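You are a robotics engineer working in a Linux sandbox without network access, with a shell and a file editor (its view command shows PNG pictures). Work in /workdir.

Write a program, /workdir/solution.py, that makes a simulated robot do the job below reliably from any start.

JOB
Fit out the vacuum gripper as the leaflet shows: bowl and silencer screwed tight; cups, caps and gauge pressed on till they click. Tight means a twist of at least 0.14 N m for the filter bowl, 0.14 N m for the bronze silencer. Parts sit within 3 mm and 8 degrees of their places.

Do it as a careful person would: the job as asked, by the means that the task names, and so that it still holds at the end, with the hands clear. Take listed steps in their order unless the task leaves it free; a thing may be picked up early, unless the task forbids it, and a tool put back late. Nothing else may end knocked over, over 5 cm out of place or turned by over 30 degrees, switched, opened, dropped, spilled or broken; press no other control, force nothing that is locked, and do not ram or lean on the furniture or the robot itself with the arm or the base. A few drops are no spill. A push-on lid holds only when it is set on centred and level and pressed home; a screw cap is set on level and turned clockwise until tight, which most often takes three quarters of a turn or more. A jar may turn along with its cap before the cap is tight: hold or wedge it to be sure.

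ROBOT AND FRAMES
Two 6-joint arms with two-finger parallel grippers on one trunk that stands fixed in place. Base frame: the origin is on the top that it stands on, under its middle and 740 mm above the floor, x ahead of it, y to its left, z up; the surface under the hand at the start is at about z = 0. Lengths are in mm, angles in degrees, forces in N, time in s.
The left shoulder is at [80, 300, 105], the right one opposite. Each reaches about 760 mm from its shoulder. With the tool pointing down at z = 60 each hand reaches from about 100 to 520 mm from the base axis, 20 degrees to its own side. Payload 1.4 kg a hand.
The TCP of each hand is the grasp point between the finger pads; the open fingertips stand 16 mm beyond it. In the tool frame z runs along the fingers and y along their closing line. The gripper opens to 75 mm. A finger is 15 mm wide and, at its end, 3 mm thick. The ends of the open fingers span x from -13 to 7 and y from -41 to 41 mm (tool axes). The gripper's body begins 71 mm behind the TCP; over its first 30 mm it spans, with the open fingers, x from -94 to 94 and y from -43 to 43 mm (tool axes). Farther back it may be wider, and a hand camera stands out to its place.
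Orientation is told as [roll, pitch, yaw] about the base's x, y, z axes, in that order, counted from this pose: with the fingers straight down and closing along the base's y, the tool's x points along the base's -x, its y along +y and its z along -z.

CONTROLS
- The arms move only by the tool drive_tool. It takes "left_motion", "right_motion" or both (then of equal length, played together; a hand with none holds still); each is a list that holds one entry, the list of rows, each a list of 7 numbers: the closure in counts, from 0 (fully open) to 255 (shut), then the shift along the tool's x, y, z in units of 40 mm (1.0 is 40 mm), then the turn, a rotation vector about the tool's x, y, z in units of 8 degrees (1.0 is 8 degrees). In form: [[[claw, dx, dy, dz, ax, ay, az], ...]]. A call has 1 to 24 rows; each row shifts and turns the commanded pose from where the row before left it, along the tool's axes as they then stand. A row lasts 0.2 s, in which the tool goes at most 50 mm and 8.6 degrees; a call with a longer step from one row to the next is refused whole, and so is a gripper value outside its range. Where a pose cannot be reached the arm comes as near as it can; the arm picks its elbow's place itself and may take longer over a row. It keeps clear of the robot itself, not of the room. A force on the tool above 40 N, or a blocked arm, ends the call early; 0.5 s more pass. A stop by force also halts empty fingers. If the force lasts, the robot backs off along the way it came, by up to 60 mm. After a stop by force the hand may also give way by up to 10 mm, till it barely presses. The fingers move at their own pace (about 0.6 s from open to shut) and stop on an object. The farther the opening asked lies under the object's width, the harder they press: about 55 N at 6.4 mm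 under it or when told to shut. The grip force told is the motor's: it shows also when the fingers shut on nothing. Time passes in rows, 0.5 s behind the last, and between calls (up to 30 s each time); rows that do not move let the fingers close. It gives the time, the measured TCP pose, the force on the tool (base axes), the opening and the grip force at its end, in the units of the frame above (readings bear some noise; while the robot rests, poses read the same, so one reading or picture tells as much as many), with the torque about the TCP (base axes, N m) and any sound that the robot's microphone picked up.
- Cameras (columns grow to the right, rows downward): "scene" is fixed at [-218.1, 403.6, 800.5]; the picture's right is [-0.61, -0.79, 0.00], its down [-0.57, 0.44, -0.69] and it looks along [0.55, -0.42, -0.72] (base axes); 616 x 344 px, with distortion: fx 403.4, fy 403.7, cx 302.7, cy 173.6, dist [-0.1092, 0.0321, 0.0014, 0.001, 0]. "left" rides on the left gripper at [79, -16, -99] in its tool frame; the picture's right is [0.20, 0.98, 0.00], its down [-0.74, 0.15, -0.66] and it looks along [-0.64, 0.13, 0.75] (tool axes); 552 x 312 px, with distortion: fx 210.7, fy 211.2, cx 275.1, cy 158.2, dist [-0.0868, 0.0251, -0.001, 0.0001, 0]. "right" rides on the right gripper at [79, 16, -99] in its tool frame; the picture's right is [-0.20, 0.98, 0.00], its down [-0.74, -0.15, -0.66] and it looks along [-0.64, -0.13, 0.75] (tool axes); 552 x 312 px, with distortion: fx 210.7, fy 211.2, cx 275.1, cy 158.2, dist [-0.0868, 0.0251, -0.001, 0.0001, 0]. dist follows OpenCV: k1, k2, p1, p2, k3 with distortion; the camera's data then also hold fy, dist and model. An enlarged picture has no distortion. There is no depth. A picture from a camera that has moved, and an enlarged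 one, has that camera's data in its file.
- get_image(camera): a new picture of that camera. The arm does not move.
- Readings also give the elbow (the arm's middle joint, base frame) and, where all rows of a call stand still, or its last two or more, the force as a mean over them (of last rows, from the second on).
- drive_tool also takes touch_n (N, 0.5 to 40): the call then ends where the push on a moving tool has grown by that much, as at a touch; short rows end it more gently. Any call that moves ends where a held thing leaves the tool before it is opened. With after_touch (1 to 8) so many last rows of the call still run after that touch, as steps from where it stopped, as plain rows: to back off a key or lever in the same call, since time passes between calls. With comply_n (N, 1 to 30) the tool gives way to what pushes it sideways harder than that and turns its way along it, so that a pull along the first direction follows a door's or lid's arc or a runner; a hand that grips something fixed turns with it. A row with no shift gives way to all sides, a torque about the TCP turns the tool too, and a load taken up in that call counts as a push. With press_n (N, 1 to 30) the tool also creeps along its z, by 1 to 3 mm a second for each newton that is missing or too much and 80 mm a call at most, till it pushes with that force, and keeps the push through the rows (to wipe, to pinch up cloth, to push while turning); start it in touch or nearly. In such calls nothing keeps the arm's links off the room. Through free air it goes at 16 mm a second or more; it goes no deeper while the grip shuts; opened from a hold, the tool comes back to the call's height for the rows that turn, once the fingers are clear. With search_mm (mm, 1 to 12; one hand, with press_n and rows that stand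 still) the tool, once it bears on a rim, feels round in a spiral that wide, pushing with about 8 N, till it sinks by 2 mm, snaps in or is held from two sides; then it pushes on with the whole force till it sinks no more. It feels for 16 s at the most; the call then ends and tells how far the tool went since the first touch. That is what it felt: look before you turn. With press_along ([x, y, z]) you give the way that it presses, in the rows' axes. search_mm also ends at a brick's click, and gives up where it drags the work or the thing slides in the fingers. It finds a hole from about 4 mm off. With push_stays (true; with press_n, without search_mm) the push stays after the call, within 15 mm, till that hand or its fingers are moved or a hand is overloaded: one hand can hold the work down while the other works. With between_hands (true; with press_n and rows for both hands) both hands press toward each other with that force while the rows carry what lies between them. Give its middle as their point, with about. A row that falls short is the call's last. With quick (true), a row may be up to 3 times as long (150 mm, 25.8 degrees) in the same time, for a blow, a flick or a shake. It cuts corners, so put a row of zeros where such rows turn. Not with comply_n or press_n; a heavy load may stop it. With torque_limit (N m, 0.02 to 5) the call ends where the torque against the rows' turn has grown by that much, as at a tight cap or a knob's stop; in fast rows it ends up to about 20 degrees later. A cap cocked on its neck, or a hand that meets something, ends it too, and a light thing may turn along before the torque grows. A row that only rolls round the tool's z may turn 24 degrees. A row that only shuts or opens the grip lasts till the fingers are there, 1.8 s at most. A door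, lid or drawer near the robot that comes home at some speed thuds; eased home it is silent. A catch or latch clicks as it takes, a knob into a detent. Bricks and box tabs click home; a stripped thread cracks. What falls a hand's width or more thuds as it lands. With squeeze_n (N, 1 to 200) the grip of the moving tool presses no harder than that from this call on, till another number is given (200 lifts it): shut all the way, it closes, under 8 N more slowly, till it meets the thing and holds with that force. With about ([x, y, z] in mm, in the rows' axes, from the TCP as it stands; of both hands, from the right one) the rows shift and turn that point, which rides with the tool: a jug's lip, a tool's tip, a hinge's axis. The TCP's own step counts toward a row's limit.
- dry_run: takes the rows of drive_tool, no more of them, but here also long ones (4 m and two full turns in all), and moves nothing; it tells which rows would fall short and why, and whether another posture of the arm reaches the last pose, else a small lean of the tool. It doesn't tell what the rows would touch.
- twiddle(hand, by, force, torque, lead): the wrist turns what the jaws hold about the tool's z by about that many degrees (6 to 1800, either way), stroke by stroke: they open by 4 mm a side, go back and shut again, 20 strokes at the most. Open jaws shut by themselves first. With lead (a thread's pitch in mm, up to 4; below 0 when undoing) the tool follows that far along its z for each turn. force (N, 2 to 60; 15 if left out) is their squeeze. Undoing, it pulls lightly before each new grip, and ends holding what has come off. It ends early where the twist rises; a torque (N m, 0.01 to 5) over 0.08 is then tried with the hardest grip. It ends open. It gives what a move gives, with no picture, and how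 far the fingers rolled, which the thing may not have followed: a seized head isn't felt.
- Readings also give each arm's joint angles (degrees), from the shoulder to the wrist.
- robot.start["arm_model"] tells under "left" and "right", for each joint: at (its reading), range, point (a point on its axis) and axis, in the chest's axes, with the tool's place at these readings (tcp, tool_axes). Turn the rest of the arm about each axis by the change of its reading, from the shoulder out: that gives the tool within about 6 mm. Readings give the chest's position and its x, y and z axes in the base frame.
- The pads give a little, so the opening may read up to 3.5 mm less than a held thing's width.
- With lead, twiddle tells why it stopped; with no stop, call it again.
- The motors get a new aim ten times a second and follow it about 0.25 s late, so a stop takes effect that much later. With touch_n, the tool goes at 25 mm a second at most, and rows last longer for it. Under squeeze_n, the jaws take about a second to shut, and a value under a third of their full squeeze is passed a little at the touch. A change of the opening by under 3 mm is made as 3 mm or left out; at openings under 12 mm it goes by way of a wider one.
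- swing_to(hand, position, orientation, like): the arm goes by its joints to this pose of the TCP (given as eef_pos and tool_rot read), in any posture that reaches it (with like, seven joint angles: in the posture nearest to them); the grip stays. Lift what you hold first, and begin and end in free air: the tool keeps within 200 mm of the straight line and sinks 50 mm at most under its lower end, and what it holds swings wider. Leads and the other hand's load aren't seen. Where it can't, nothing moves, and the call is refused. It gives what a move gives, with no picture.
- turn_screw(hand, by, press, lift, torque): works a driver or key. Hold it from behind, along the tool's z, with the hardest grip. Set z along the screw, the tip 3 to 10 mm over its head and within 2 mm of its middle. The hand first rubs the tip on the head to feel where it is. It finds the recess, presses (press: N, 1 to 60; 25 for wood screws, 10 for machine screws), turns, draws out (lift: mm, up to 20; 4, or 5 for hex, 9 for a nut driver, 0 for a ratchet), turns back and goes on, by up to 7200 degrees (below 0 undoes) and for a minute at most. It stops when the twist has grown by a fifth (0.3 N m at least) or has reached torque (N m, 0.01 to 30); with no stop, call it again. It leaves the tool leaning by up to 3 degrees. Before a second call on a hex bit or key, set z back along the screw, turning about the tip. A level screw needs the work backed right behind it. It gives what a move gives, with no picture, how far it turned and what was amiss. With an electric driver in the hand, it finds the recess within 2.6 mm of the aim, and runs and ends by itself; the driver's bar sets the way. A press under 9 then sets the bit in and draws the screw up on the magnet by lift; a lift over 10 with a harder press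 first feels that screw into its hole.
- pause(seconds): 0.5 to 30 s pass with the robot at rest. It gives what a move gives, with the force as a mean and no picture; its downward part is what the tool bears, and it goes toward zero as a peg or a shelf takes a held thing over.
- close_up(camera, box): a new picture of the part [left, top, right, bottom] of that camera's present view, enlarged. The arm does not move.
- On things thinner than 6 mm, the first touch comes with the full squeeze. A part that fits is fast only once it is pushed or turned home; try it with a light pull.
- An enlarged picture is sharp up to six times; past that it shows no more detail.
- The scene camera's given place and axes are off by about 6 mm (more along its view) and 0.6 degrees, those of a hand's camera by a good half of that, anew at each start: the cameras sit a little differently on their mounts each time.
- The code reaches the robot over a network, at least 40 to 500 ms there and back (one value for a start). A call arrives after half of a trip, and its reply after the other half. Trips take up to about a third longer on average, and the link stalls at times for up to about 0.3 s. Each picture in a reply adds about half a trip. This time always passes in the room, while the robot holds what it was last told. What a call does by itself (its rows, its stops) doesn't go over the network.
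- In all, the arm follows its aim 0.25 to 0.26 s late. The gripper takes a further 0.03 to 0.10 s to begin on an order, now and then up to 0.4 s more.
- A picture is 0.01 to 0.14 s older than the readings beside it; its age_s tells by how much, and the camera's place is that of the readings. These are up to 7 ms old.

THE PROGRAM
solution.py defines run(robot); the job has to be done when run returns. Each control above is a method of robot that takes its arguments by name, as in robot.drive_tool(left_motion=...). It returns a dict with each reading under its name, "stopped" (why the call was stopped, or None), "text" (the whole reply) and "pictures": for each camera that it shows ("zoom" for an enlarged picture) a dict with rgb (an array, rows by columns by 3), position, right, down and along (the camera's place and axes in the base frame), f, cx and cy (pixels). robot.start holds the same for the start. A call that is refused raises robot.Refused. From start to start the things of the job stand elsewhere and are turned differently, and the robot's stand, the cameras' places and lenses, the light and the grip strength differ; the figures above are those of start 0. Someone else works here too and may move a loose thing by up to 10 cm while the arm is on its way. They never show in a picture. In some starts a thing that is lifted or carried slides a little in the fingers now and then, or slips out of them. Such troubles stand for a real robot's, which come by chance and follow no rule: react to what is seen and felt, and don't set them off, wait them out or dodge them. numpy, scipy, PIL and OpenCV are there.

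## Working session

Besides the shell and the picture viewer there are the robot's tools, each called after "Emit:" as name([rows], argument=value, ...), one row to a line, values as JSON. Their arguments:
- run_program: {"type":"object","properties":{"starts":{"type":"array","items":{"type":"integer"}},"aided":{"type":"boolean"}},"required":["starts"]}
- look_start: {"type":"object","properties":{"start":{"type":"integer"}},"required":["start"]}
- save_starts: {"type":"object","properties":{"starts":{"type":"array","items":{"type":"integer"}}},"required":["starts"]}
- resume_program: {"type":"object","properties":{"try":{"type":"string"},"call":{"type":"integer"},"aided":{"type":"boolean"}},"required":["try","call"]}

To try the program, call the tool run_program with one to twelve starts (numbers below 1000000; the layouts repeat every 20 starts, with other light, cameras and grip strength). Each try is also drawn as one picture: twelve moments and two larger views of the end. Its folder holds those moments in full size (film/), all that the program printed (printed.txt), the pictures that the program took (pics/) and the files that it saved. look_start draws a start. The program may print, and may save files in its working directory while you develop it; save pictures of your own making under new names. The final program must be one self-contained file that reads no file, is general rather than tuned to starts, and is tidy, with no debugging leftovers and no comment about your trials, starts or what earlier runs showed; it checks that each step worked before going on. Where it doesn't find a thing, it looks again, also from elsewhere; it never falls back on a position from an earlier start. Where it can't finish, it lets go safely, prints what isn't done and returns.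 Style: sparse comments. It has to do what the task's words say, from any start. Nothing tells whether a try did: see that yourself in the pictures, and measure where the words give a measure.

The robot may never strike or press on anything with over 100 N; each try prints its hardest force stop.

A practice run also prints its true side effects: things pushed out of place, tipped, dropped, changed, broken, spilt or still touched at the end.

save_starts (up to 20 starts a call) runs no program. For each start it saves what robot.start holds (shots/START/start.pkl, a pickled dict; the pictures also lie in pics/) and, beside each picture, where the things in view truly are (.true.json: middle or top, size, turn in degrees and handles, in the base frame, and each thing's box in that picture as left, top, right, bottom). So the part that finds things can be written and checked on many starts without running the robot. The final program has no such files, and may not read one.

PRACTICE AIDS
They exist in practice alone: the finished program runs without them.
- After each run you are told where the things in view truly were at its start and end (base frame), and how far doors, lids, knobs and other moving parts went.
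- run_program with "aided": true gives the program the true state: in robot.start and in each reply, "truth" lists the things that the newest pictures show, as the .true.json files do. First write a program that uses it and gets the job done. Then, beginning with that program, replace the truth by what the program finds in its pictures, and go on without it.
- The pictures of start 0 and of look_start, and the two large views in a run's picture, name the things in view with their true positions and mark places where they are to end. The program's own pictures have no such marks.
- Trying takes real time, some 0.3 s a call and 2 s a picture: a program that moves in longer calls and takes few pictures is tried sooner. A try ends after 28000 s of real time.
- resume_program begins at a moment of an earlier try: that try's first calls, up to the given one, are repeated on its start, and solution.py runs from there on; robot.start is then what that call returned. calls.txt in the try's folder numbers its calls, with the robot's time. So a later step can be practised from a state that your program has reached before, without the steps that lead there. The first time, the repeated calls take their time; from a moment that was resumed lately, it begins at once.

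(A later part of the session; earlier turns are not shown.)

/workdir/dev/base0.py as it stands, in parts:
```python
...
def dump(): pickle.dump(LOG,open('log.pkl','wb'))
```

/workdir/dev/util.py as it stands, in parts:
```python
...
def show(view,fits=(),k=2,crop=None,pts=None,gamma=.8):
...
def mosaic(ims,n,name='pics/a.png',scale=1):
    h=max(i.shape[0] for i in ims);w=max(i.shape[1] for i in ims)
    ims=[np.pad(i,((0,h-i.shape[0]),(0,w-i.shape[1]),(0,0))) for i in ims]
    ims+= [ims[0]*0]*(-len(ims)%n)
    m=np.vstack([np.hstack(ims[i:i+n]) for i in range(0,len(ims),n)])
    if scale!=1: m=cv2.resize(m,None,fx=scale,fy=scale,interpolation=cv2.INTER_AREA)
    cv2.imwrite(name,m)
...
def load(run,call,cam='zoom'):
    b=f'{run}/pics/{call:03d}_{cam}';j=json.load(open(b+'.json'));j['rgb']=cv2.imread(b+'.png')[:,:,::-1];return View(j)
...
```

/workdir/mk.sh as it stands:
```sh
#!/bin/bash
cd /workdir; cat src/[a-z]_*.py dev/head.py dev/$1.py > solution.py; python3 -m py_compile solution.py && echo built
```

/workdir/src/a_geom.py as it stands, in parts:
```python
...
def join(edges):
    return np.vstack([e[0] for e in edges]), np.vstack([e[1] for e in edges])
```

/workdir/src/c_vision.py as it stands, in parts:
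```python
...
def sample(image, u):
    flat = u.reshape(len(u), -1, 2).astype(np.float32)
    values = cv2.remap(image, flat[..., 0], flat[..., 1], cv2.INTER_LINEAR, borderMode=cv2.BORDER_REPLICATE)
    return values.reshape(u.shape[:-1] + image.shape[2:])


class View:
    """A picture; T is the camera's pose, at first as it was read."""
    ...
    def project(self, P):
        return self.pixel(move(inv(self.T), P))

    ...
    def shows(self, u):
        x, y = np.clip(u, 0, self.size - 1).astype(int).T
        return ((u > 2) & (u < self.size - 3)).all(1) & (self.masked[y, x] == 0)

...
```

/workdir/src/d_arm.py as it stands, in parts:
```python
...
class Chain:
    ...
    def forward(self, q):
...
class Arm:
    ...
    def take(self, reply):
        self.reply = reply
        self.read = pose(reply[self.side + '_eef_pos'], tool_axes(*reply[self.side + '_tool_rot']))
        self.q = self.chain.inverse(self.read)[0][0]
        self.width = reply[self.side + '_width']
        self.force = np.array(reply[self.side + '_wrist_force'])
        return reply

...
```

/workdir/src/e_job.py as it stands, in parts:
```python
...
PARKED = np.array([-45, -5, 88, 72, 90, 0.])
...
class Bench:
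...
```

View /workdir/pics/all0.png

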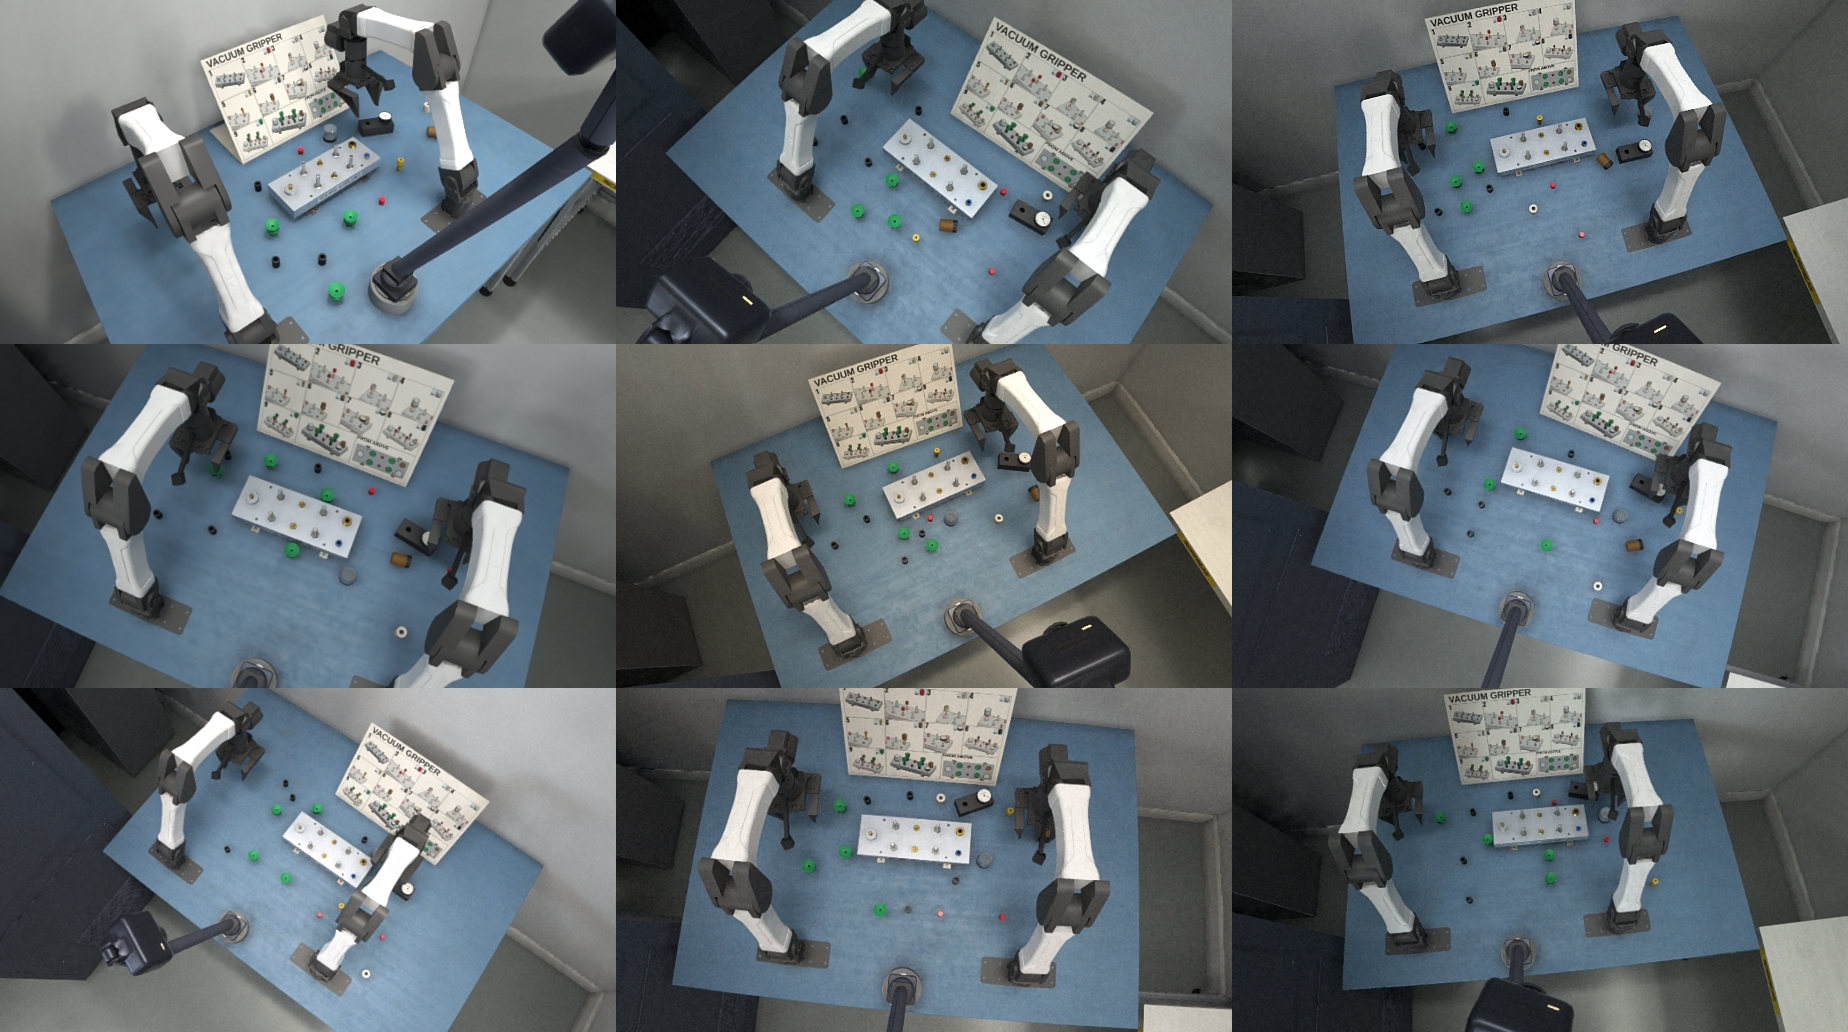

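```bash
cd /workdir; cat runs/002_start1/pics/$(ls runs/002_start1/pics | grep zoom.json | head -1); echo; cat shots/1/pics/000_scene.json; cat > dev/x10.py <<'E'
def main(robot):
    b=Bench(robot)
    rows={a.side+'_motion':a.rows(a.chain.forward(np.linspace(a.q,PARKED,17)[1:])[0]) for a in b.arms}
    r=robot.drive_tool(**{k:[v] for k,v in rows.items()})
    for a in b.arms: a.take(r)
    whole=View(robot.start['pictures']['scene']);eye=whole.T[:3,3]
    n=int(np.ceil(1.2*norm(eye-[330,0,0])/whole.f))
    G=np.array([(x,y,0.) for x in range(40,700,20) for y in range(-600,601,20)]);u=whole.project(G)
    pics=[]
    for i in range(n):
        for j in range(n):
            lo=np.maximum(np.array([i,j])*whole.size/n-3,0);hi=np.minimum(np.array([i+1,j+1])*whole.size/n+3,whole.size)
            if ((u>lo)&(u<hi)).all(1).any():
                pics.append(robot.close_up(camera='scene',box=[int(v) for v in (*lo,*hi)])['pictures']['zoom'])
    pickle.dump((pics,[a.reply_now() for a in b.arms],{k:v for k,v in robot.start.items()}),open('tiles.pkl','wb'))
E
./mk.sh x10
```

```text
{"position": [1.8, -163.3, 1086.0], "right": [0.6453, -0.764, 0.0], "down": [-0.7191, -0.6074, -0.3376], "along": [0.2579, 0.2178, -0.9413], "f": 750.7, "cx": 62.8, "cy": 299.2, "age_s": 0.032}
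{"position": [1.8, -163.3, 1086.0], "right": [0.6453, -0.764, 0.0], "down": [-0.7191, -0.6074, -0.3376], "along": [0.2579, 0.2178, -0.9413], "f": 430.9, "cx": 302.7, "cy": 173.6, "fy": 431.3, "dist": [-0.1092, 0.0321, 0.0014, 0.001, 0], "model": "radial", "age_s": 0.042}built
```

Emit:
run_program(starts=[20,22,23,26,30,32,33,36,37,38])

```text
start 20: the program ran to its end; ended at 6 s after 11 calls; force stops 0; side effects: none; picture: runs/018_start20/film.png
truly, at the start (base frame, mm): spacer sleeve middle [210.0, 154.0, 13.0], turned 25.0 degrees; spacer sleeve middle [151.0, 68.0, 13.0], turned -26.0 degrees; spacer sleeve middle [184.0, 286.0, 13.0], turned -161.0 degrees; spacer sleeve middle [426.0, 59.0, 13.0], turned 173.0 degrees; filter element middle [373.0, -561.0, 13.0], turned -111.0 degrees; ejector cartridge middle [244.0, -285.0, 22.0], turned -33.0 degrees; suction cup middle [66.0, 100.0, 18.0], turned 69.0 degrees; suction cup middle [519.0, 172.0, 18.0], turned 158.0 degrees; blanking cap middle [467.0, -115.0, 9.0], turned 136.0 degrees; blanking cap middle [191.0, -164.0, 9.0], turned 65.0 degrees; filter bowl middle [463.0, -222.0, 22.0], turned -84.0 degrees; bronze silencer middle [278.0, -481.0, 16.0], turned 42.0 degrees; vacuum gauge middle [394.0, -378.0, 38.0], turned -116.0 degrees; parts stand middle [405.0, -356.0, 17.0], turned -116.0 degrees; gripper leaflet middle [629.0, -166.0, 133.0], turned -89.0 degrees
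truly, at the end (base frame, mm): spacer sleeve middle [184.0, 286.0, 13.0], turned -161.0 degrees; spacer sleeve middle [426.0, 59.0, 13.0], turned 173.0 degrees; filter element middle [373.0, -561.0, 13.0], turned -111.0 degrees; ejector cartridge middle [244.0, -285.0, 22.0], turned -33.0 degrees; suction cup middle [286.0, 109.0, 18.0], turned 49.0 degrees; suction cup middle [66.0, 100.0, 18.0], turned 69.0 degrees; suction cup middle [192.0, -54.0, 18.0], turned -58.0 degrees; suction cup middle [519.0, 172.0, 18.0], turned 158.0 degrees; blanking cap middle [467.0, -115.0, 9.0], turned 136.0 degrees; blanking cap middle [191.0, -164.0, 9.0], turned 65.0 degrees; filter bowl middle [463.0, -222.0, 22.0], turned -84.0 degrees; bronze silencer middle [278.0, -481.0, 16.0], turned 42.0 degrees; vacuum gauge middle [394.0, -378.0, 38.0], turned -116.0 degrees; parts stand middle [405.0, -356.0, 17.0], turned -116.0 degrees

start 22: the program ran to its end; ended at 9 s after 17 calls; force stops 0; side effects: none; picture: runs/018_start22/film.png
truly, at the start (base frame, mm): spacer sleeve middle [301.0, 134.0, 13.0], turned 123.0 degrees; spacer sleeve middle [538.0, 31.0, 13.0], turned -123.0 degrees; spacer sleeve middle [487.0, 309.0, 13.0], turned 25.0 degrees; spacer sleeve middle [269.0, 292.0, 13.0], turned 92.0 degrees; filter element middle [209.0, 26.0, 13.0], turned 44.0 degrees; ejector cartridge middle [475.0, -61.0, 22.0], turned -177.0 degrees; suction cup middle [259.0, 207.0, 18.0], turned 176.0 degrees; suction cup middle [367.0, 151.0, 18.0], turned -77.0 degrees; suction cup middle [340.0, 224.0, 18.0], turned 67.0 degrees; suction cup middle [517.0, 207.0, 18.0], turned 62.0 degrees; blanking cap middle [266.0, -48.0, 9.0], turned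 -111.0 degrees; blanking cap middle [106.0, -87.0, 9.0], turned -51.0 degrees; filter bowl middle [421.0, -395.0, 22.0], turned 80.0 degrees; bronze silencer middle [299.0, -216.0, 16.0], turned 25.0 degrees; vacuum gauge middle [305.0, -338.0, 38.0], turned -91.0 degrees; parts stand middle [306.0, -313.0, 17.0], turned -91.0 degrees
truly, at the end (base frame, mm): spacer sleeve middle [301.0, 134.0, 13.0], turned 123.0 degrees; spacer sleeve middle [538.0, 31.0, 13.0], turned -123.0 degrees; spacer sleeve middle [487.0, 309.0, 13.0], turned 25.0 degrees; spacer sleeve middle [269.0, 292.0, 13.0], turned 92.0 degrees; filter element middle [209.0, 26.0, 13.0], turned 44.0 degrees; ejector cartridge middle [475.0, -61.0, 22.0], turned -177.0 degrees; suction cup middle [259.0, 207.0, 18.0], turned 176.0 degrees; suction cup middle [367.0, 151.0, 18.0], turned -77.0 degrees; suction cup middle [340.0, 224.0, 18.0], turned 67.0 degrees; suction cup middle [517.0, 207.0, 18.0], turned 62.0 degrees; blanking cap middle [266.0, -48.0, 9.0], turned -111.0 degrees; blanking cap middle [106.0, -87.0, 9.0], turned -51.0 degrees; filter bowl middle [421.0, -395.0, 22.0], turned 80.0 degrees; bronze silencer middle [299.0, -216.0, 16.0], turned 25.0 degrees; vacuum gauge middle [305.0, -338.0, 38.0], turned -91.0 degrees; parts stand middle [306.0, -313.0, 17.0], turned -91.0 degrees

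start 23: the program ran to its end; ended at 12 s after 15 calls; force stops 0; side effects: none; picture: runs/018_start23/film.png
truly, at the start (base frame, mm): spacer sleeve middle [533.0, 53.0, 13.0], turned -88.0 degrees; spacer sleeve middle [284.0, 236.0, 13.0], turned 179.0 degrees; spacer sleeve middle [270.0, 382.0, 13.0], turned -146.0 degrees; spacer sleeve middle [483.0, 287.0, 13.0], turned -85.0 degrees; filter element middle [219.0, -268.0, 13.0], turned -62.0 degrees; ejector cartridge middle [533.0, -308.0, 22.0], turned 87.0 degrees; suction cup middle [428.0, 291.0, 18.0], turned -59.0 degrees; suction cup middle [304.0, 33.0, 18.0], turned 110.0 degrees; suction cup middle [465.0, 4.0, 18.0], turned 60.0 degrees; suction cup middle [501.0, 170.0, 18.0], turned 128.0 degrees; blanking cap middle [526.0, -96.0, 9.0], turned 8.0 degrees; blanking cap middle [402.0, -341.0, 9.0], turned -92.0 degrees; filter bowl middle [298.0, -112.0, 22.0], turned -47.0 degrees; bronze silencer middle [380.0, -217.0, 16.0], turned 97.0 degrees; vacuum gauge middle [443.0, -261.0, 38.0], turned -102.0 degrees; parts stand middle [448.0, -237.0, 17.0], turned -102.0 degrees
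truly, at the end (base frame, mm): spacer sleeve middle [533.0, 53.0, 13.0], turned -88.0 degrees; spacer sleeve middle [284.0, 236.0, 13.0], turned 179.0 degrees; spacer sleeve middle [270.0, 382.0, 13.0], turned -146.0 degrees; spacer sleeve middle [483.0, 287.0, 13.0], turned -85.0 degrees; filter element middle [219.0, -268.0, 13.0], turned -62.0 degrees; ejector cartridge middle [533.0, -308.0, 22.0], turned 87.0 degrees; suction cup middle [428.0, 291.0, 18.0], turned -59.0 degrees; suction cup middle [304.0, 33.0, 18.0], turned 110.0 degrees; suction cup middle [465.0, 4.0, 18.0], turned 60.0 degrees; suction cup middle [501.0, 170.0, 18.0], turned 128.0 degrees; blanking cap middle [526.0, -96.0, 9.0], turned 8.0 degrees; blanking cap middle [402.0, -341.0, 9.0], turned -92.0 degrees; filter bowl middle [298.0, -112.0, 22.0], turned -47.0 degrees; bronze silencer middle [380.0, -217.0, 16.0], turned 97.0 degrees; vacuum gauge middle [443.0, -261.0, 38.0], turned -102.0 degrees; parts stand middle [448.0, -237.0, 17.0], turned -102.0 degrees

start 26: the program ran to its end; ended at 14 s after 17 calls; force stops 0; side effects: none; picture: runs/018_start26/film.png
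truly, at the start (base frame, mm): spacer sleeve middle [193.0, 179.0, 13.0], turned -65.0 degrees; spacer sleeve middle [473.0, 114.0, 13.0], turned -70.0 degrees; spacer sleeve middle [492.0, -174.0, 13.0], turned -164.0 degrees; spacer sleeve middle [503.0, 166.0, 13.0], turned -31.0 degrees; filter element middle [130.0, -421.0, 13.0], turned -28.0 degrees; ejector cartridge middle [256.0, -238.0, 22.0], turned -100.0 degrees; suction cup middle [226.0, -41.0, 18.0], turned 41.0 degrees; suction cup middle [483.0, 19.0, 18.0], turned -72.0 degrees; suction cup middle [399.0, 126.0, 18.0], turned -10.0 degrees; suction cup middle [225.0, 90.0, 18.0], turned 57.0 degrees; blanking cap middle [196.0, -197.0, 9.0], turned 134.0 degrees; filter bowl middle [475.0, -239.0, 22.0], turned 124.0 degrees; bronze silencer middle [508.0, -332.0, 16.0], turned 67.0 degrees; vacuum gauge middle [423.0, -378.0, 38.0], turned -91.0 degrees; parts stand middle [424.0, -353.0, 17.0], turned -91.0 degrees; gripper leaflet middle [665.0, -209.0, 133.0], turned -92.0 degrees
truly, at the end (base frame, mm): spacer sleeve middle [193.0, 179.0, 13.0], turned -65.0 degrees; spacer sleeve middle [473.0, 114.0, 13.0], turned -70.0 degrees; spacer sleeve middle [492.0, -174.0, 13.0], turned -164.0 degrees; spacer sleeve middle [503.0, 166.0, 13.0], turned -31.0 degrees; ejector cartridge middle [256.0, -238.0, 22.0], turned -100.0 degrees; suction cup middle [226.0, -41.0, 18.0], turned 41.0 degrees; suction cup middle [483.0, 19.0, 18.0], turned -72.0 degrees; suction cup middle [399.0, 126.0, 18.0], turned -10.0 degrees; suction cup middle [225.0, 90.0, 18.0], turned 57.0 degrees; blanking cap middle [196.0, -197.0, 9.0], turned 134.0 degrees; blanking cap middle [257.0, -402.0, 9.0],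 turned 175.0 degrees; filter bowl middle [475.0, -239.0, 22.0], turned 124.0 degrees; bronze silencer middle [508.0, -332.0, 16.0], turned 67.0 degrees; vacuum gauge middle [423.0, -378.0, 38.0], turned -91.0 degrees; parts stand middle [424.0, -353.0, 17.0], turned -91.0 degrees

start 30: the program ran to its end; ended at 12 s after 16 calls; force stops 0; side effects: none; picture: runs/018_start30/film.png
truly, at the start (base frame, mm): spacer sleeve middle [62.0, 138.0, 13.0], turned 29.0 degrees; spacer sleeve middle [563.0, 376.0, 13.0], turned 22.0 degrees; spacer sleeve middle [477.0, 179.0, 13.0], turned -112.0 degrees; spacer sleeve middle [305.0, 490.0, 13.0], turned 46.0 degrees; filter element middle [436.0, -69.0, 13.0], turned 131.0 degrees; ejector cartridge middle [442.0, 28.0, 22.0], turned 2.0 degrees; suction cup middle [473.0, 272.0, 18.0], turned 174.0 degrees; suction cup middle [150.0, 180.0, 18.0], turned -180.0 degrees; suction cup middle [262.0, 211.0, 18.0], turned 163.0 degrees; suction cup middle [228.0, 327.0, 18.0], turned 180.0 degrees; blanking cap middle [259.0, -258.0, 9.0], turned 178.0 degrees; blanking cap middle [481.0, 66.0, 9.0], turned 69.0 degrees; filter bowl middle [402.0, -346.0, 22.0], turned -2.0 degrees; bronze silencer middle [316.0, -267.0, 16.0], turned 162.0 degrees; vacuum gauge middle [418.0, -189.0, 38.0], turned -89.0 degrees; parts stand middle [418.0, -164.0, 17.0], turned -89.0 degrees
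truly, at the end (base frame, mm): spacer sleeve middle [62.0, 138.0, 13.0], turned 29.0 degrees; spacer sleeve middle [563.0, 376.0, 13.0], turned 22.0 degrees; spacer sleeve middle [477.0, 179.0, 13.0], turned -112.0 degrees; spacer sleeve middle [305.0, 490.0, 13.0], turned 46.0 degrees; filter element middle [436.0, -69.0, 13.0], turned 131.0 degrees; ejector cartridge middle [442.0, 28.0, 22.0], turned 2.0 degrees; suction cup middle [473.0, 272.0, 18.0], turned 174.0 degrees; suction cup middle [150.0, 180.0, 18.0], turned -180.0 degrees; suction cup middle [262.0, 211.0, 18.0], turned 163.0 degrees; blanking cap middle [259.0, -258.0, 9.0], turned 178.0 degrees; blanking cap middle [481.0, 66.0, 9.0], turned 69.0 degrees; filter bowl middle [402.0, -346.0, 22.0], turned -2.0 degrees; bronze silencer middle [316.0, -267.0, 16.0], turned 162.0 degrees; vacuum gauge middle [418.0, -189.0, 38.0], turned -89.0 degrees; parts stand middle [418.0, -164.0, 17.0], turned -89.0 degrees

start 32: the program ran to its end; ended at 5 s after 11 calls; force stops 0; side effects: none; picture: runs/018_start32/film.png
truly, at the start (base frame, mm): spacer sleeve middle [514.0, -161.0, 13.0], turned -135.0 degrees; spacer sleeve middle [260.0, 10.0, 13.0], turned 177.0 degrees; spacer sleeve middle [344.0, 252.0, 13.0], turned -127.0 degrees; spacer sleeve middle [320.0, 114.0, 13.0], turned 25.0 degrees; filter element middle [441.0, -502.0, 13.0], turned 174.0 degrees; ejector cartridge middle [231.0, -39.0, 22.0], turned -153.0 degrees; suction cup middle [532.0, 141.0, 18.0], turned 93.0 degrees; suction cup middle [181.0, 28.0, 18.0], turned -94.0 degrees; suction cup middle [241.0, 75.0, 18.0], turned -23.0 degrees; suction cup middle [276.0, 195.0, 18.0], turned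 -55.0 degrees; blanking cap middle [144.0, -346.0, 9.0], turned -26.0 degrees; filter bowl middle [501.0, -285.0, 22.0], turned -30.0 degrees; bronze silencer middle [509.0, -427.0, 16.0], turned -103.0 degrees; vacuum gauge middle [405.0, -346.0, 38.0], turned -74.0 degrees; parts stand middle [398.0, -322.0, 17.0], turned -74.0 degrees; gripper leaflet middle [675.0, -158.0, 133.0], turned -90.0 degrees
truly, at the end (base frame, mm): spacer sleeve middle [514.0, -161.0, 13.0], turned -135.0 degrees; spacer sleeve middle [260.0, 10.0, 13.0], turned 177.0 degrees; spacer sleeve middle [344.0, 252.0, 13.0], turned -127.0 degrees; spacer sleeve middle [320.0, 114.0, 13.0], turned 25.0 degrees; filter element middle [441.0, -502.0, 13.0], turned 174.0 degrees; ejector cartridge middle [231.0, -39.0, 22.0], turned -153.0 degrees; suction cup middle [532.0, 141.0, 18.0], turned 93.0 degrees; suction cup middle [181.0, 28.0, 18.0], turned -94.0 degrees; suction cup middle [241.0, 75.0, 18.0], turned -23.0 degrees; suction cup middle [276.0, 195.0, 18.0], turned -55.0 degrees; blanking cap middle [255.0, -208.0, 9.0], turned -4.0 degrees; filter bowl middle [501.0, -285.0, 22.0], turned -30.0 degrees; bronze silencer middle [509.0, -427.0, 16.0], turned -103.0 degrees; vacuum gauge middle [405.0, -346.0, 38.0], turned -74.0 degrees; parts stand middle [398.0, -322.0, 17.0], turned -74.0 degrees

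start 33: the program ran to its end; ended at 6 s after 15 calls; force stops 0; side effects: none; picture: runs/018_start33/film.png
truly, at the start (base frame, mm): spacer sleeve middle [538.0, -36.0, 13.0], turned 36.0 degrees; spacer sleeve middle [304.0, 96.0, 13.0], turned -52.0 degrees; spacer sleeve middle [228.0, 21.0, 13.0], turned 127.0 degrees; spacer sleeve middle [473.0, 90.0, 13.0], turned -97.0 degrees; filter element middle [333.0, -575.0, 13.0], turned 68.0 degrees; ejector cartridge middle [229.0, -393.0, 22.0], turned -150.0 degrees; suction cup middle [325.0, 205.0, 18.0], turned -28.0 degrees; suction cup middle [371.0, 312.0, 18.0], turned -38.0 degrees; suction cup middle [161.0, 199.0, 18.0], turned 54.0 degrees; blanking cap middle [555.0, -357.0, 9.0], turned 14.0 degrees; blanking cap middle [129.0, -149.0, 9.0], turned 163.0 degrees; filter bowl middle [453.0, -317.0, 22.0], turned 68.0 degrees; bronze silencer middle [446.0, -420.0, 16.0], turned 96.0 degrees; vacuum gauge middle [312.0, -362.0, 38.0], turned -111.0 degrees; parts stand middle [321.0, -338.0, 17.0], turned -111.0 degrees; gripper leaflet middle [680.0, -125.0, 133.0], turned -89.0 degrees
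truly, at the end (base frame, mm): spacer sleeve middle [538.0, -36.0, 13.0], turned 36.0 degrees; spacer sleeve middle [304.0, 96.0, 13.0], turned -52.0 degrees; spacer sleeve middle [228.0, 21.0, 13.0], turned 127.0 degrees; spacer sleeve middle [473.0, 90.0, 13.0], turned -97.0 degrees; filter element middle [333.0, -575.0, 13.0], turned 68.0 degrees; suction cup middle [325.0, 205.0, 18.0], turned -28.0 degrees; suction cup middle [371.0, 312.0, 18.0], turned -38.0 degrees; suction cup middle [266.0, -246.0, 18.0], turned -71.0 degrees; suction cup middle [161.0, 199.0, 18.0], turned 54.0 degrees; blanking cap middle [555.0, -357.0, 9.0], turned 14.0 degrees; blanking cap middle [129.0, -149.0, 9.0], turned 163.0 degrees; filter bowl middle [453.0, -317.0, 22.0], turned 68.0 degrees; bronze silencer middle [446.0, -420.0, 16.0], turned 96.0 degrees; vacuum gauge middle [312.0, -362.0, 38.0], turned -111.0 degrees; parts stand middle [321.0, -338.0, 17.0], turned -111.0 degrees

start 36: the program ran to its end; ended at 5 s after 14 calls; force stops 0; side effects: none; picture: runs/018_start36/film.png
truly, at the start (base frame, mm): spacer sleeve middle [329.0, 311.0, 13.0], turned 159.0 degrees; spacer sleeve middle [417.0, 446.0, 13.0], turned 45.0 degrees; spacer sleeve middle [315.0, 372.0, 13.0], turned -134.0 degrees; spacer sleeve middle [499.0, 278.0, 13.0], turned 141.0 degrees; filter element middle [395.0, -299.0, 13.0], turned -49.0 degrees; ejector cartridge middle [138.0, -148.0, 22.0], turned 52.0 degrees; suction cup middle [345.0, 233.0, 18.0], turned -52.0 degrees; suction cup middle [428.0, 190.0, 18.0], turned 26.0 degrees; suction cup middle [472.0, 119.0, 18.0], turned -20.0 degrees; suction cup middle [105.0, 72.0, 18.0], turned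 -141.0 degrees; blanking cap middle [204.0, 0.0, 9.0], turned 176.0 degrees; filter bowl middle [330.0, -201.0, 22.0], turned 45.0 degrees; bronze silencer middle [226.0, -392.0, 16.0], turned -166.0 degrees; vacuum gauge middle [409.0, -200.0, 38.0], turned -116.0 degrees; parts stand middle [420.0, -178.0, 17.0], turned -116.0 degrees; gripper leaflet middle [626.0, 17.0, 133.0], turned -90.0 degrees
truly, at the end (base frame, mm): spacer sleeve middle [329.0, 311.0, 13.0], turned 159.0 degrees; spacer sleeve middle [417.0, 446.0, 13.0], turned 45.0 degrees; spacer sleeve middle [315.0, 372.0, 13.0], turned -134.0 degrees; spacer sleeve middle [499.0, 278.0, 13.0], turned 141.0 degrees; filter element middle [395.0, -299.0, 13.0], turned -49.0 degrees; ejector cartridge middle [138.0, -148.0, 22.0], turned 52.0 degrees; suction cup middle [345.0, 233.0, 18.0], turned -52.0 degrees; suction cup middle [428.0, 190.0, 18.0], turned 26.0 degrees; suction cup middle [472.0, 119.0, 18.0], turned -20.0 degrees; suction cup middle [105.0, 72.0, 18.0], turned -141.0 degrees; blanking cap middle [204.0, 0.0, 9.0], turned 176.0 degrees; blanking cap middle [175.0, -327.0, 9.0], turned 172.0 degrees; filter bowl middle [330.0, -201.0, 22.0], turned 45.0 degrees; bronze silencer middle [226.0, -392.0, 16.0], turned -166.0 degrees; vacuum gauge middle [409.0, -200.0, 38.0], turned -116.0 degrees; parts stand middle [420.0, -178.0, 17.0], turned -116.0 degrees

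start 37: the program ran to its end; ended at 6 s after 10 calls; force stops 0; side effects: none; picture: runs/018_start37/film.png
truly, at the start (base frame, mm): spacer sleeve middle [222.0, 34.0, 13.0], turned 157.0 degrees; spacer sleeve middle [235.0, 207.0, 13.0], turned -20.0 degrees; spacer sleeve middle [612.0, 202.0, 13.0], turned 61.0 degrees; spacer sleeve middle [269.0, 299.0, 13.0], turned 159.0 degrees; filter element middle [480.0, 49.0, 13.0], turned 71.0 degrees; ejector cartridge middle [320.0, -180.0, 22.0], turned 112.0 degrees; suction cup middle [494.0, 152.0, 18.0], turned -84.0 degrees; suction cup middle [382.0, 296.0, 18.0], turned -44.0 degrees; suction cup middle [284.0, 243.0, 18.0], turned -99.0 degrees; suction cup middle [272.0, 90.0, 18.0], turned 39.0 degrees; blanking cap middle [533.0, -141.0, 9.0], turned -167.0 degrees; blanking cap middle [150.0, 27.0, 9.0], turned -79.0 degrees; filter bowl middle [293.0, -124.0, 22.0], turned 12.0 degrees; bronze silencer middle [289.0, -56.0, 16.0], turned -157.0 degrees; vacuum gauge middle [437.0, -186.0, 38.0], turned -119.0 degrees; parts stand middle [449.0, -164.0, 17.0], turned -119.0 degrees
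truly, at the end (base frame, mm): spacer sleeve middle [222.0, 34.0, 13.0], turned 157.0 degrees; spacer sleeve middle [235.0, 207.0, 13.0], turned -20.0 degrees; spacer sleeve middle [612.0, 202.0, 13.0], turned 61.0 degrees; spacer sleeve middle [269.0, 299.0, 13.0], turned 159.0 degrees; filter element middle [480.0, 49.0, 13.0], turned 71.0 degrees; ejector cartridge middle [320.0, -180.0, 22.0], turned 112.0 degrees; suction cup middle [494.0, 152.0, 18.0], turned -84.0 degrees; suction cup middle [382.0, 296.0, 18.0], turned -44.0 degrees; suction cup middle [284.0, 243.0, 18.0], turned -99.0 degrees; suction cup middle [272.0, 90.0, 18.0], turned 39.0 degrees; blanking cap middle [533.0, -141.0, 9.0], turned -167.0 degrees; blanking cap middle [150.0, 27.0, 9.0], turned -79.0 degrees; filter bowl middle [293.0, -124.0, 22.0], turned 12.0 degrees; bronze silencer middle [289.0, -56.0, 16.0], turned -157.0 degrees; vacuum gauge middle [437.0, -186.0, 38.0], turned -119.0 degrees; parts stand middle [449.0, -164.0, 17.0], turned -119.0 degrees

start 38: the program ran to its end; ended at 9 s after 11 calls; force stops 0; side effects: none; picture: runs/018_start38/film.png
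truly, at the start (base frame, mm): spacer sleeve middle [448.0, 22.0, 13.0], turned 122.0 degrees; spacer sleeve middle [405.0, -36.0, 13.0], turned -105.0 degrees; spacer sleeve middle [512.0, -199.0, 13.0], turned 47.0 degrees; filter element middle [575.0, -454.0, 13.0], turned 160.0 degrees; ejector cartridge middle [487.0, -586.0, 22.0], turned 40.0 degrees; suction cup middle [195.0, -71.0, 18.0], turned 42.0 degrees; suction cup middle [486.0, -36.0, 18.0], turned -70.0 degrees; suction cup middle [380.0, 231.0, 18.0], turned 150.0 degrees; suction cup middle [208.0, 18.0, 18.0], turned -101.0 degrees; blanking cap middle [481.0, -253.0, 9.0], turned 37.0 degrees; blanking cap middle [419.0, -374.0, 9.0], turned -172.0 degrees; filter bowl middle [250.0, -281.0, 22.0], turned -35.0 degrees; vacuum gauge middle [426.0, -486.0, 38.0], turned -107.0 degrees; parts stand middle [433.0, -462.0, 17.0], turned -107.0 degrees; gripper leaflet middle [660.0, -184.0, 133.0], turned -95.0 degrees
truly, at the end (base frame, mm): spacer sleeve middle [448.0, 22.0, 13.0], turned 122.0 degrees; spacer sleeve middle [405.0, -36.0, 13.0], turned -105.0 degrees; spacer sleeve middle [512.0, -199.0, 13.0], turned 47.0 degrees; spacer sleeve middle [329.0, 149.0, 13.0], turned 146.0 degrees; filter element middle [575.0, -454.0, 13.0], turned 160.0 degrees; ejector cartridge middle [487.0, -586.0, 22.0], turned 40.0 degrees; suction cup middle [195.0, -71.0, 18.0], turned 42.0 degrees; suction cup middle [486.0, -36.0, 18.0], turned -70.0 degrees; suction cup middle [380.0, 231.0, 18.0], turned 150.0 degrees; suction cup middle [208.0, 18.0, 18.0], turned -101.0 degrees; blanking cap middle [481.0, -253.0, 9.0], turned 37.0 degrees; filter bowl middle [250.0, -281.0, 22.0], turned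 -35.0 degrees; bronze silencer middle [88.0, -461.0, 16.0], turned 11.0 degrees; vacuum gauge middle [426.0, -486.0, 38.0], turned -107.0 degrees; parts stand middle [433.0, -462.0, 17.0], turned -107.0 degrees
```

```bash
cd /workdir; cat > src/c_zfind.py <<'E'
# ---------------------------------------------------------------- finding things by colour

FAR, SIDE, SCALE = 720, 660, 1.2


def plan_view(views):
    """Joins pictures taken from one place into a view straight down on the whole table."""
    eye = views[0].T[:3, 3]
    size = int(2 * SIDE * SCALE), int(FAR * SCALE)
    picture = dict(position=eye, right=-Y, down=-X, along=-Z, f=eye[2] * SCALE, cx=(SIDE - eye[1]) * SCALE, cy=(FAR - eye[0]) * SCALE)
    pixels = np.dstack(np.meshgrid(range(size[0]), range(size[1])))
    ground = np.dstack([FAR - pixels[..., 1] / SCALE, SIDE - pixels[..., 0] / SCALE, np.zeros(size[::-1])])
    rgb, missing = np.zeros(ground.shape, np.float32), np.ones(size[::-1], np.uint8)
    for view in views:
        u = view.project(ground)
        seen = view.shows(u.reshape(-1, 2)).reshape(missing.shape)
        rgb[seen], missing[seen] = sample(view.rgb, u)[seen], 0
    plan = View(dict(picture, rgb=rgb))
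    plan.masked = missing
    return plan
E
cat > dev/base.py <<'E'
import glob
exec(''.join(open(f).read() for f in sorted(glob.glob('src/[a-z]_*.py')))+open('dev/util.py').read())
def truth(s):
    return json.load(open(f'shots/{s%20}/pics/000_scene.true.json'))['things']
def tiles(s):
    return pickle.load(open(f'runs/018_start{s}/tiles.pkl','rb'))
S=[20,22,23,26,30,32,33,36,37,38]
E
cat > dev/t17.py <<'E'
exec(open('dev/base.py').read())
ims=[]
for s in (20,26,36,38):
    t=time.time();p=plan_view([View(x) for x in tiles(s)[0]]);print(time.time()-t)
    ims.append(show(p,k=.6,gamma=1))
mosaic(ims,2)
E
python3 dev/t17.py
```

```text
3.7650539875030518
4.808125019073486
4.001667261123657
2.783085823059082
```

View /workdir/pics/a.png

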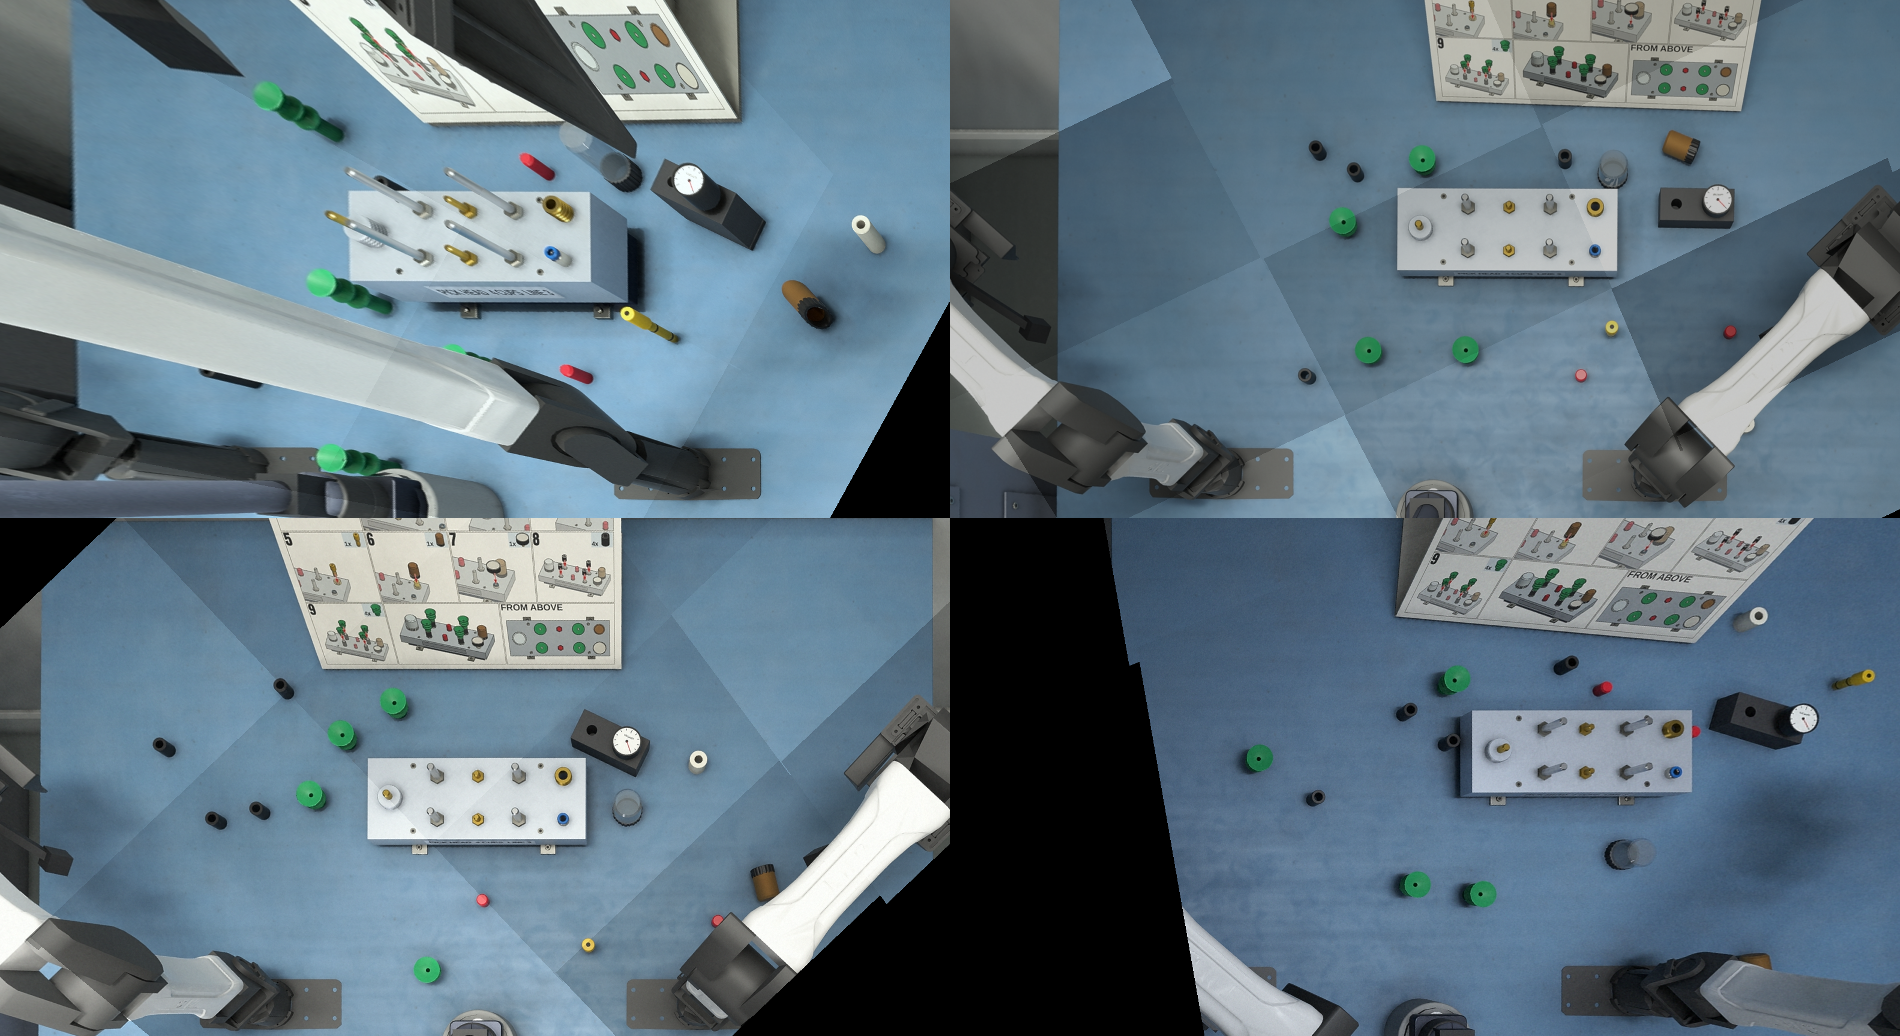

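```bash
cd /workdir; rm src/c_zfind.py; cat > dev/t18.py <<'E'
exec(open('dev/base.py').read())
from collections import defaultdict
D=defaultdict(list);ims=[]
for s in range(20):
    for cam in('left','right'):
        rgb=cv2.imread(f'shots/{s}/pics/000_{cam}.png')[:,:,::-1].astype(np.float32)
        L=np.log(cv2.GaussianBlur(rgb,(0,0),.8)+8)
        blue=L[...,2]-L[...,0]>.25;t=np.median(L[blue],0);D['tablergb'].append(np.exp(t)-8)
        C=L-t;F=np.dstack([C[...,0]-C[...,2],C[...,1]-C[...,2],C.mean(2)])
        D['table'].append(F[blue][::50])
        for th in json.load(open(f'shots/{s}/pics/000_{cam}.true.json'))['things']:
            if 'box' in th:
                l,tp,r,bt=th['box'];w,h=r-l,bt-tp
                if min(w,h)>=10: D[th['name']].append(F[int(tp+.3*h):int(bt-.3*h)+1,int(l+.3*w):int(r-.3*w)+1].reshape(-1,3)[::max(1,w*h//400)])
        if s in(0,3,6,9,12,15,18,19): ims.append(rgb[:,:,::-1].astype(np.uint8))
for k,v in D.items():
    n=len(v);v=np.vstack(v);print(f'{k:20s}',n,*[np.percentile(v[:,i],[5,25,50,75,95]) for i in range(3)])
mosaic(ims,4,scale=.8)
E
python3 dev/t18.py
```

```text
tablergb             40 [ 68.53  79.52  91.23  98.79 110.16] [ 92.37 105.66 117.47 128.12 142.04] [112.5  130.89 139.87 148.69 166.71]
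table                40 [-0.04 -0.01  0.01  0.03  0.09] [-0.02 -0.01  0.    0.01  0.04] [-0.53 -0.1  -0.    0.06  0.17]
spacer sleeve        46 [-0.02  0.07  0.14  0.33  0.42] [-0.02  0.02  0.05  0.13  0.18] [-1.98 -1.48 -1.32 -1.1  -0.59]
suction cup          37 [-0.23 -0.15 -0.09 -0.    0.12] [0.49 0.56 0.6  0.64 0.68] [-1.27 -0.83 -0.4  -0.2  -0.02]
gripper leaflet      12 [0.31 0.4  0.43 0.46 0.5 ] [0.12 0.17 0.19 0.21 0.24] [-0.93 -0.46  0.13  0.51  0.68]
filter element       12 [0.37 0.41 0.47 0.51 0.56] [0.18 0.2  0.23 0.25 0.29] [-0.76 -0.28 -0.03  0.44  0.63]
blanking cap         17 [1.08 1.24 1.41 1.51 1.61] [-0.13 -0.08 -0.03  0.    0.14] [-1.11 -0.93 -0.64 -0.39  0.12]
filter bowl          15 [0.12 0.21 0.27 0.31 0.34] [0.04 0.08 0.11 0.13 0.15] [-1.53 -0.53 -0.12 -0.01  0.06]
bronze silencer      12 [0.42 0.85 1.15 1.21 1.24] [0.17 0.46 0.64 0.67 0.7 ] [-0.9  -0.65 -0.49 -0.36 -0.23]
vacuum gauge         20 [0.39 0.43 0.45 0.46 0.53] [0.16 0.19 0.2  0.2  0.22] [-0.47  0.25  0.5   0.65  0.74]
parts stand          20 [0.15 0.33 0.4  0.43 0.45] [0.05 0.12 0.16 0.18 0.2 ] [-1.38 -0.94 -0.61 -0.38  0.67]
ejector cartridge    8 [0.46 1.05 1.38 1.66 1.95] [0.26 0.76 0.99 1.25 1.52] [-1.01 -0.71 -0.54 -0.18  0.2 ]
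```

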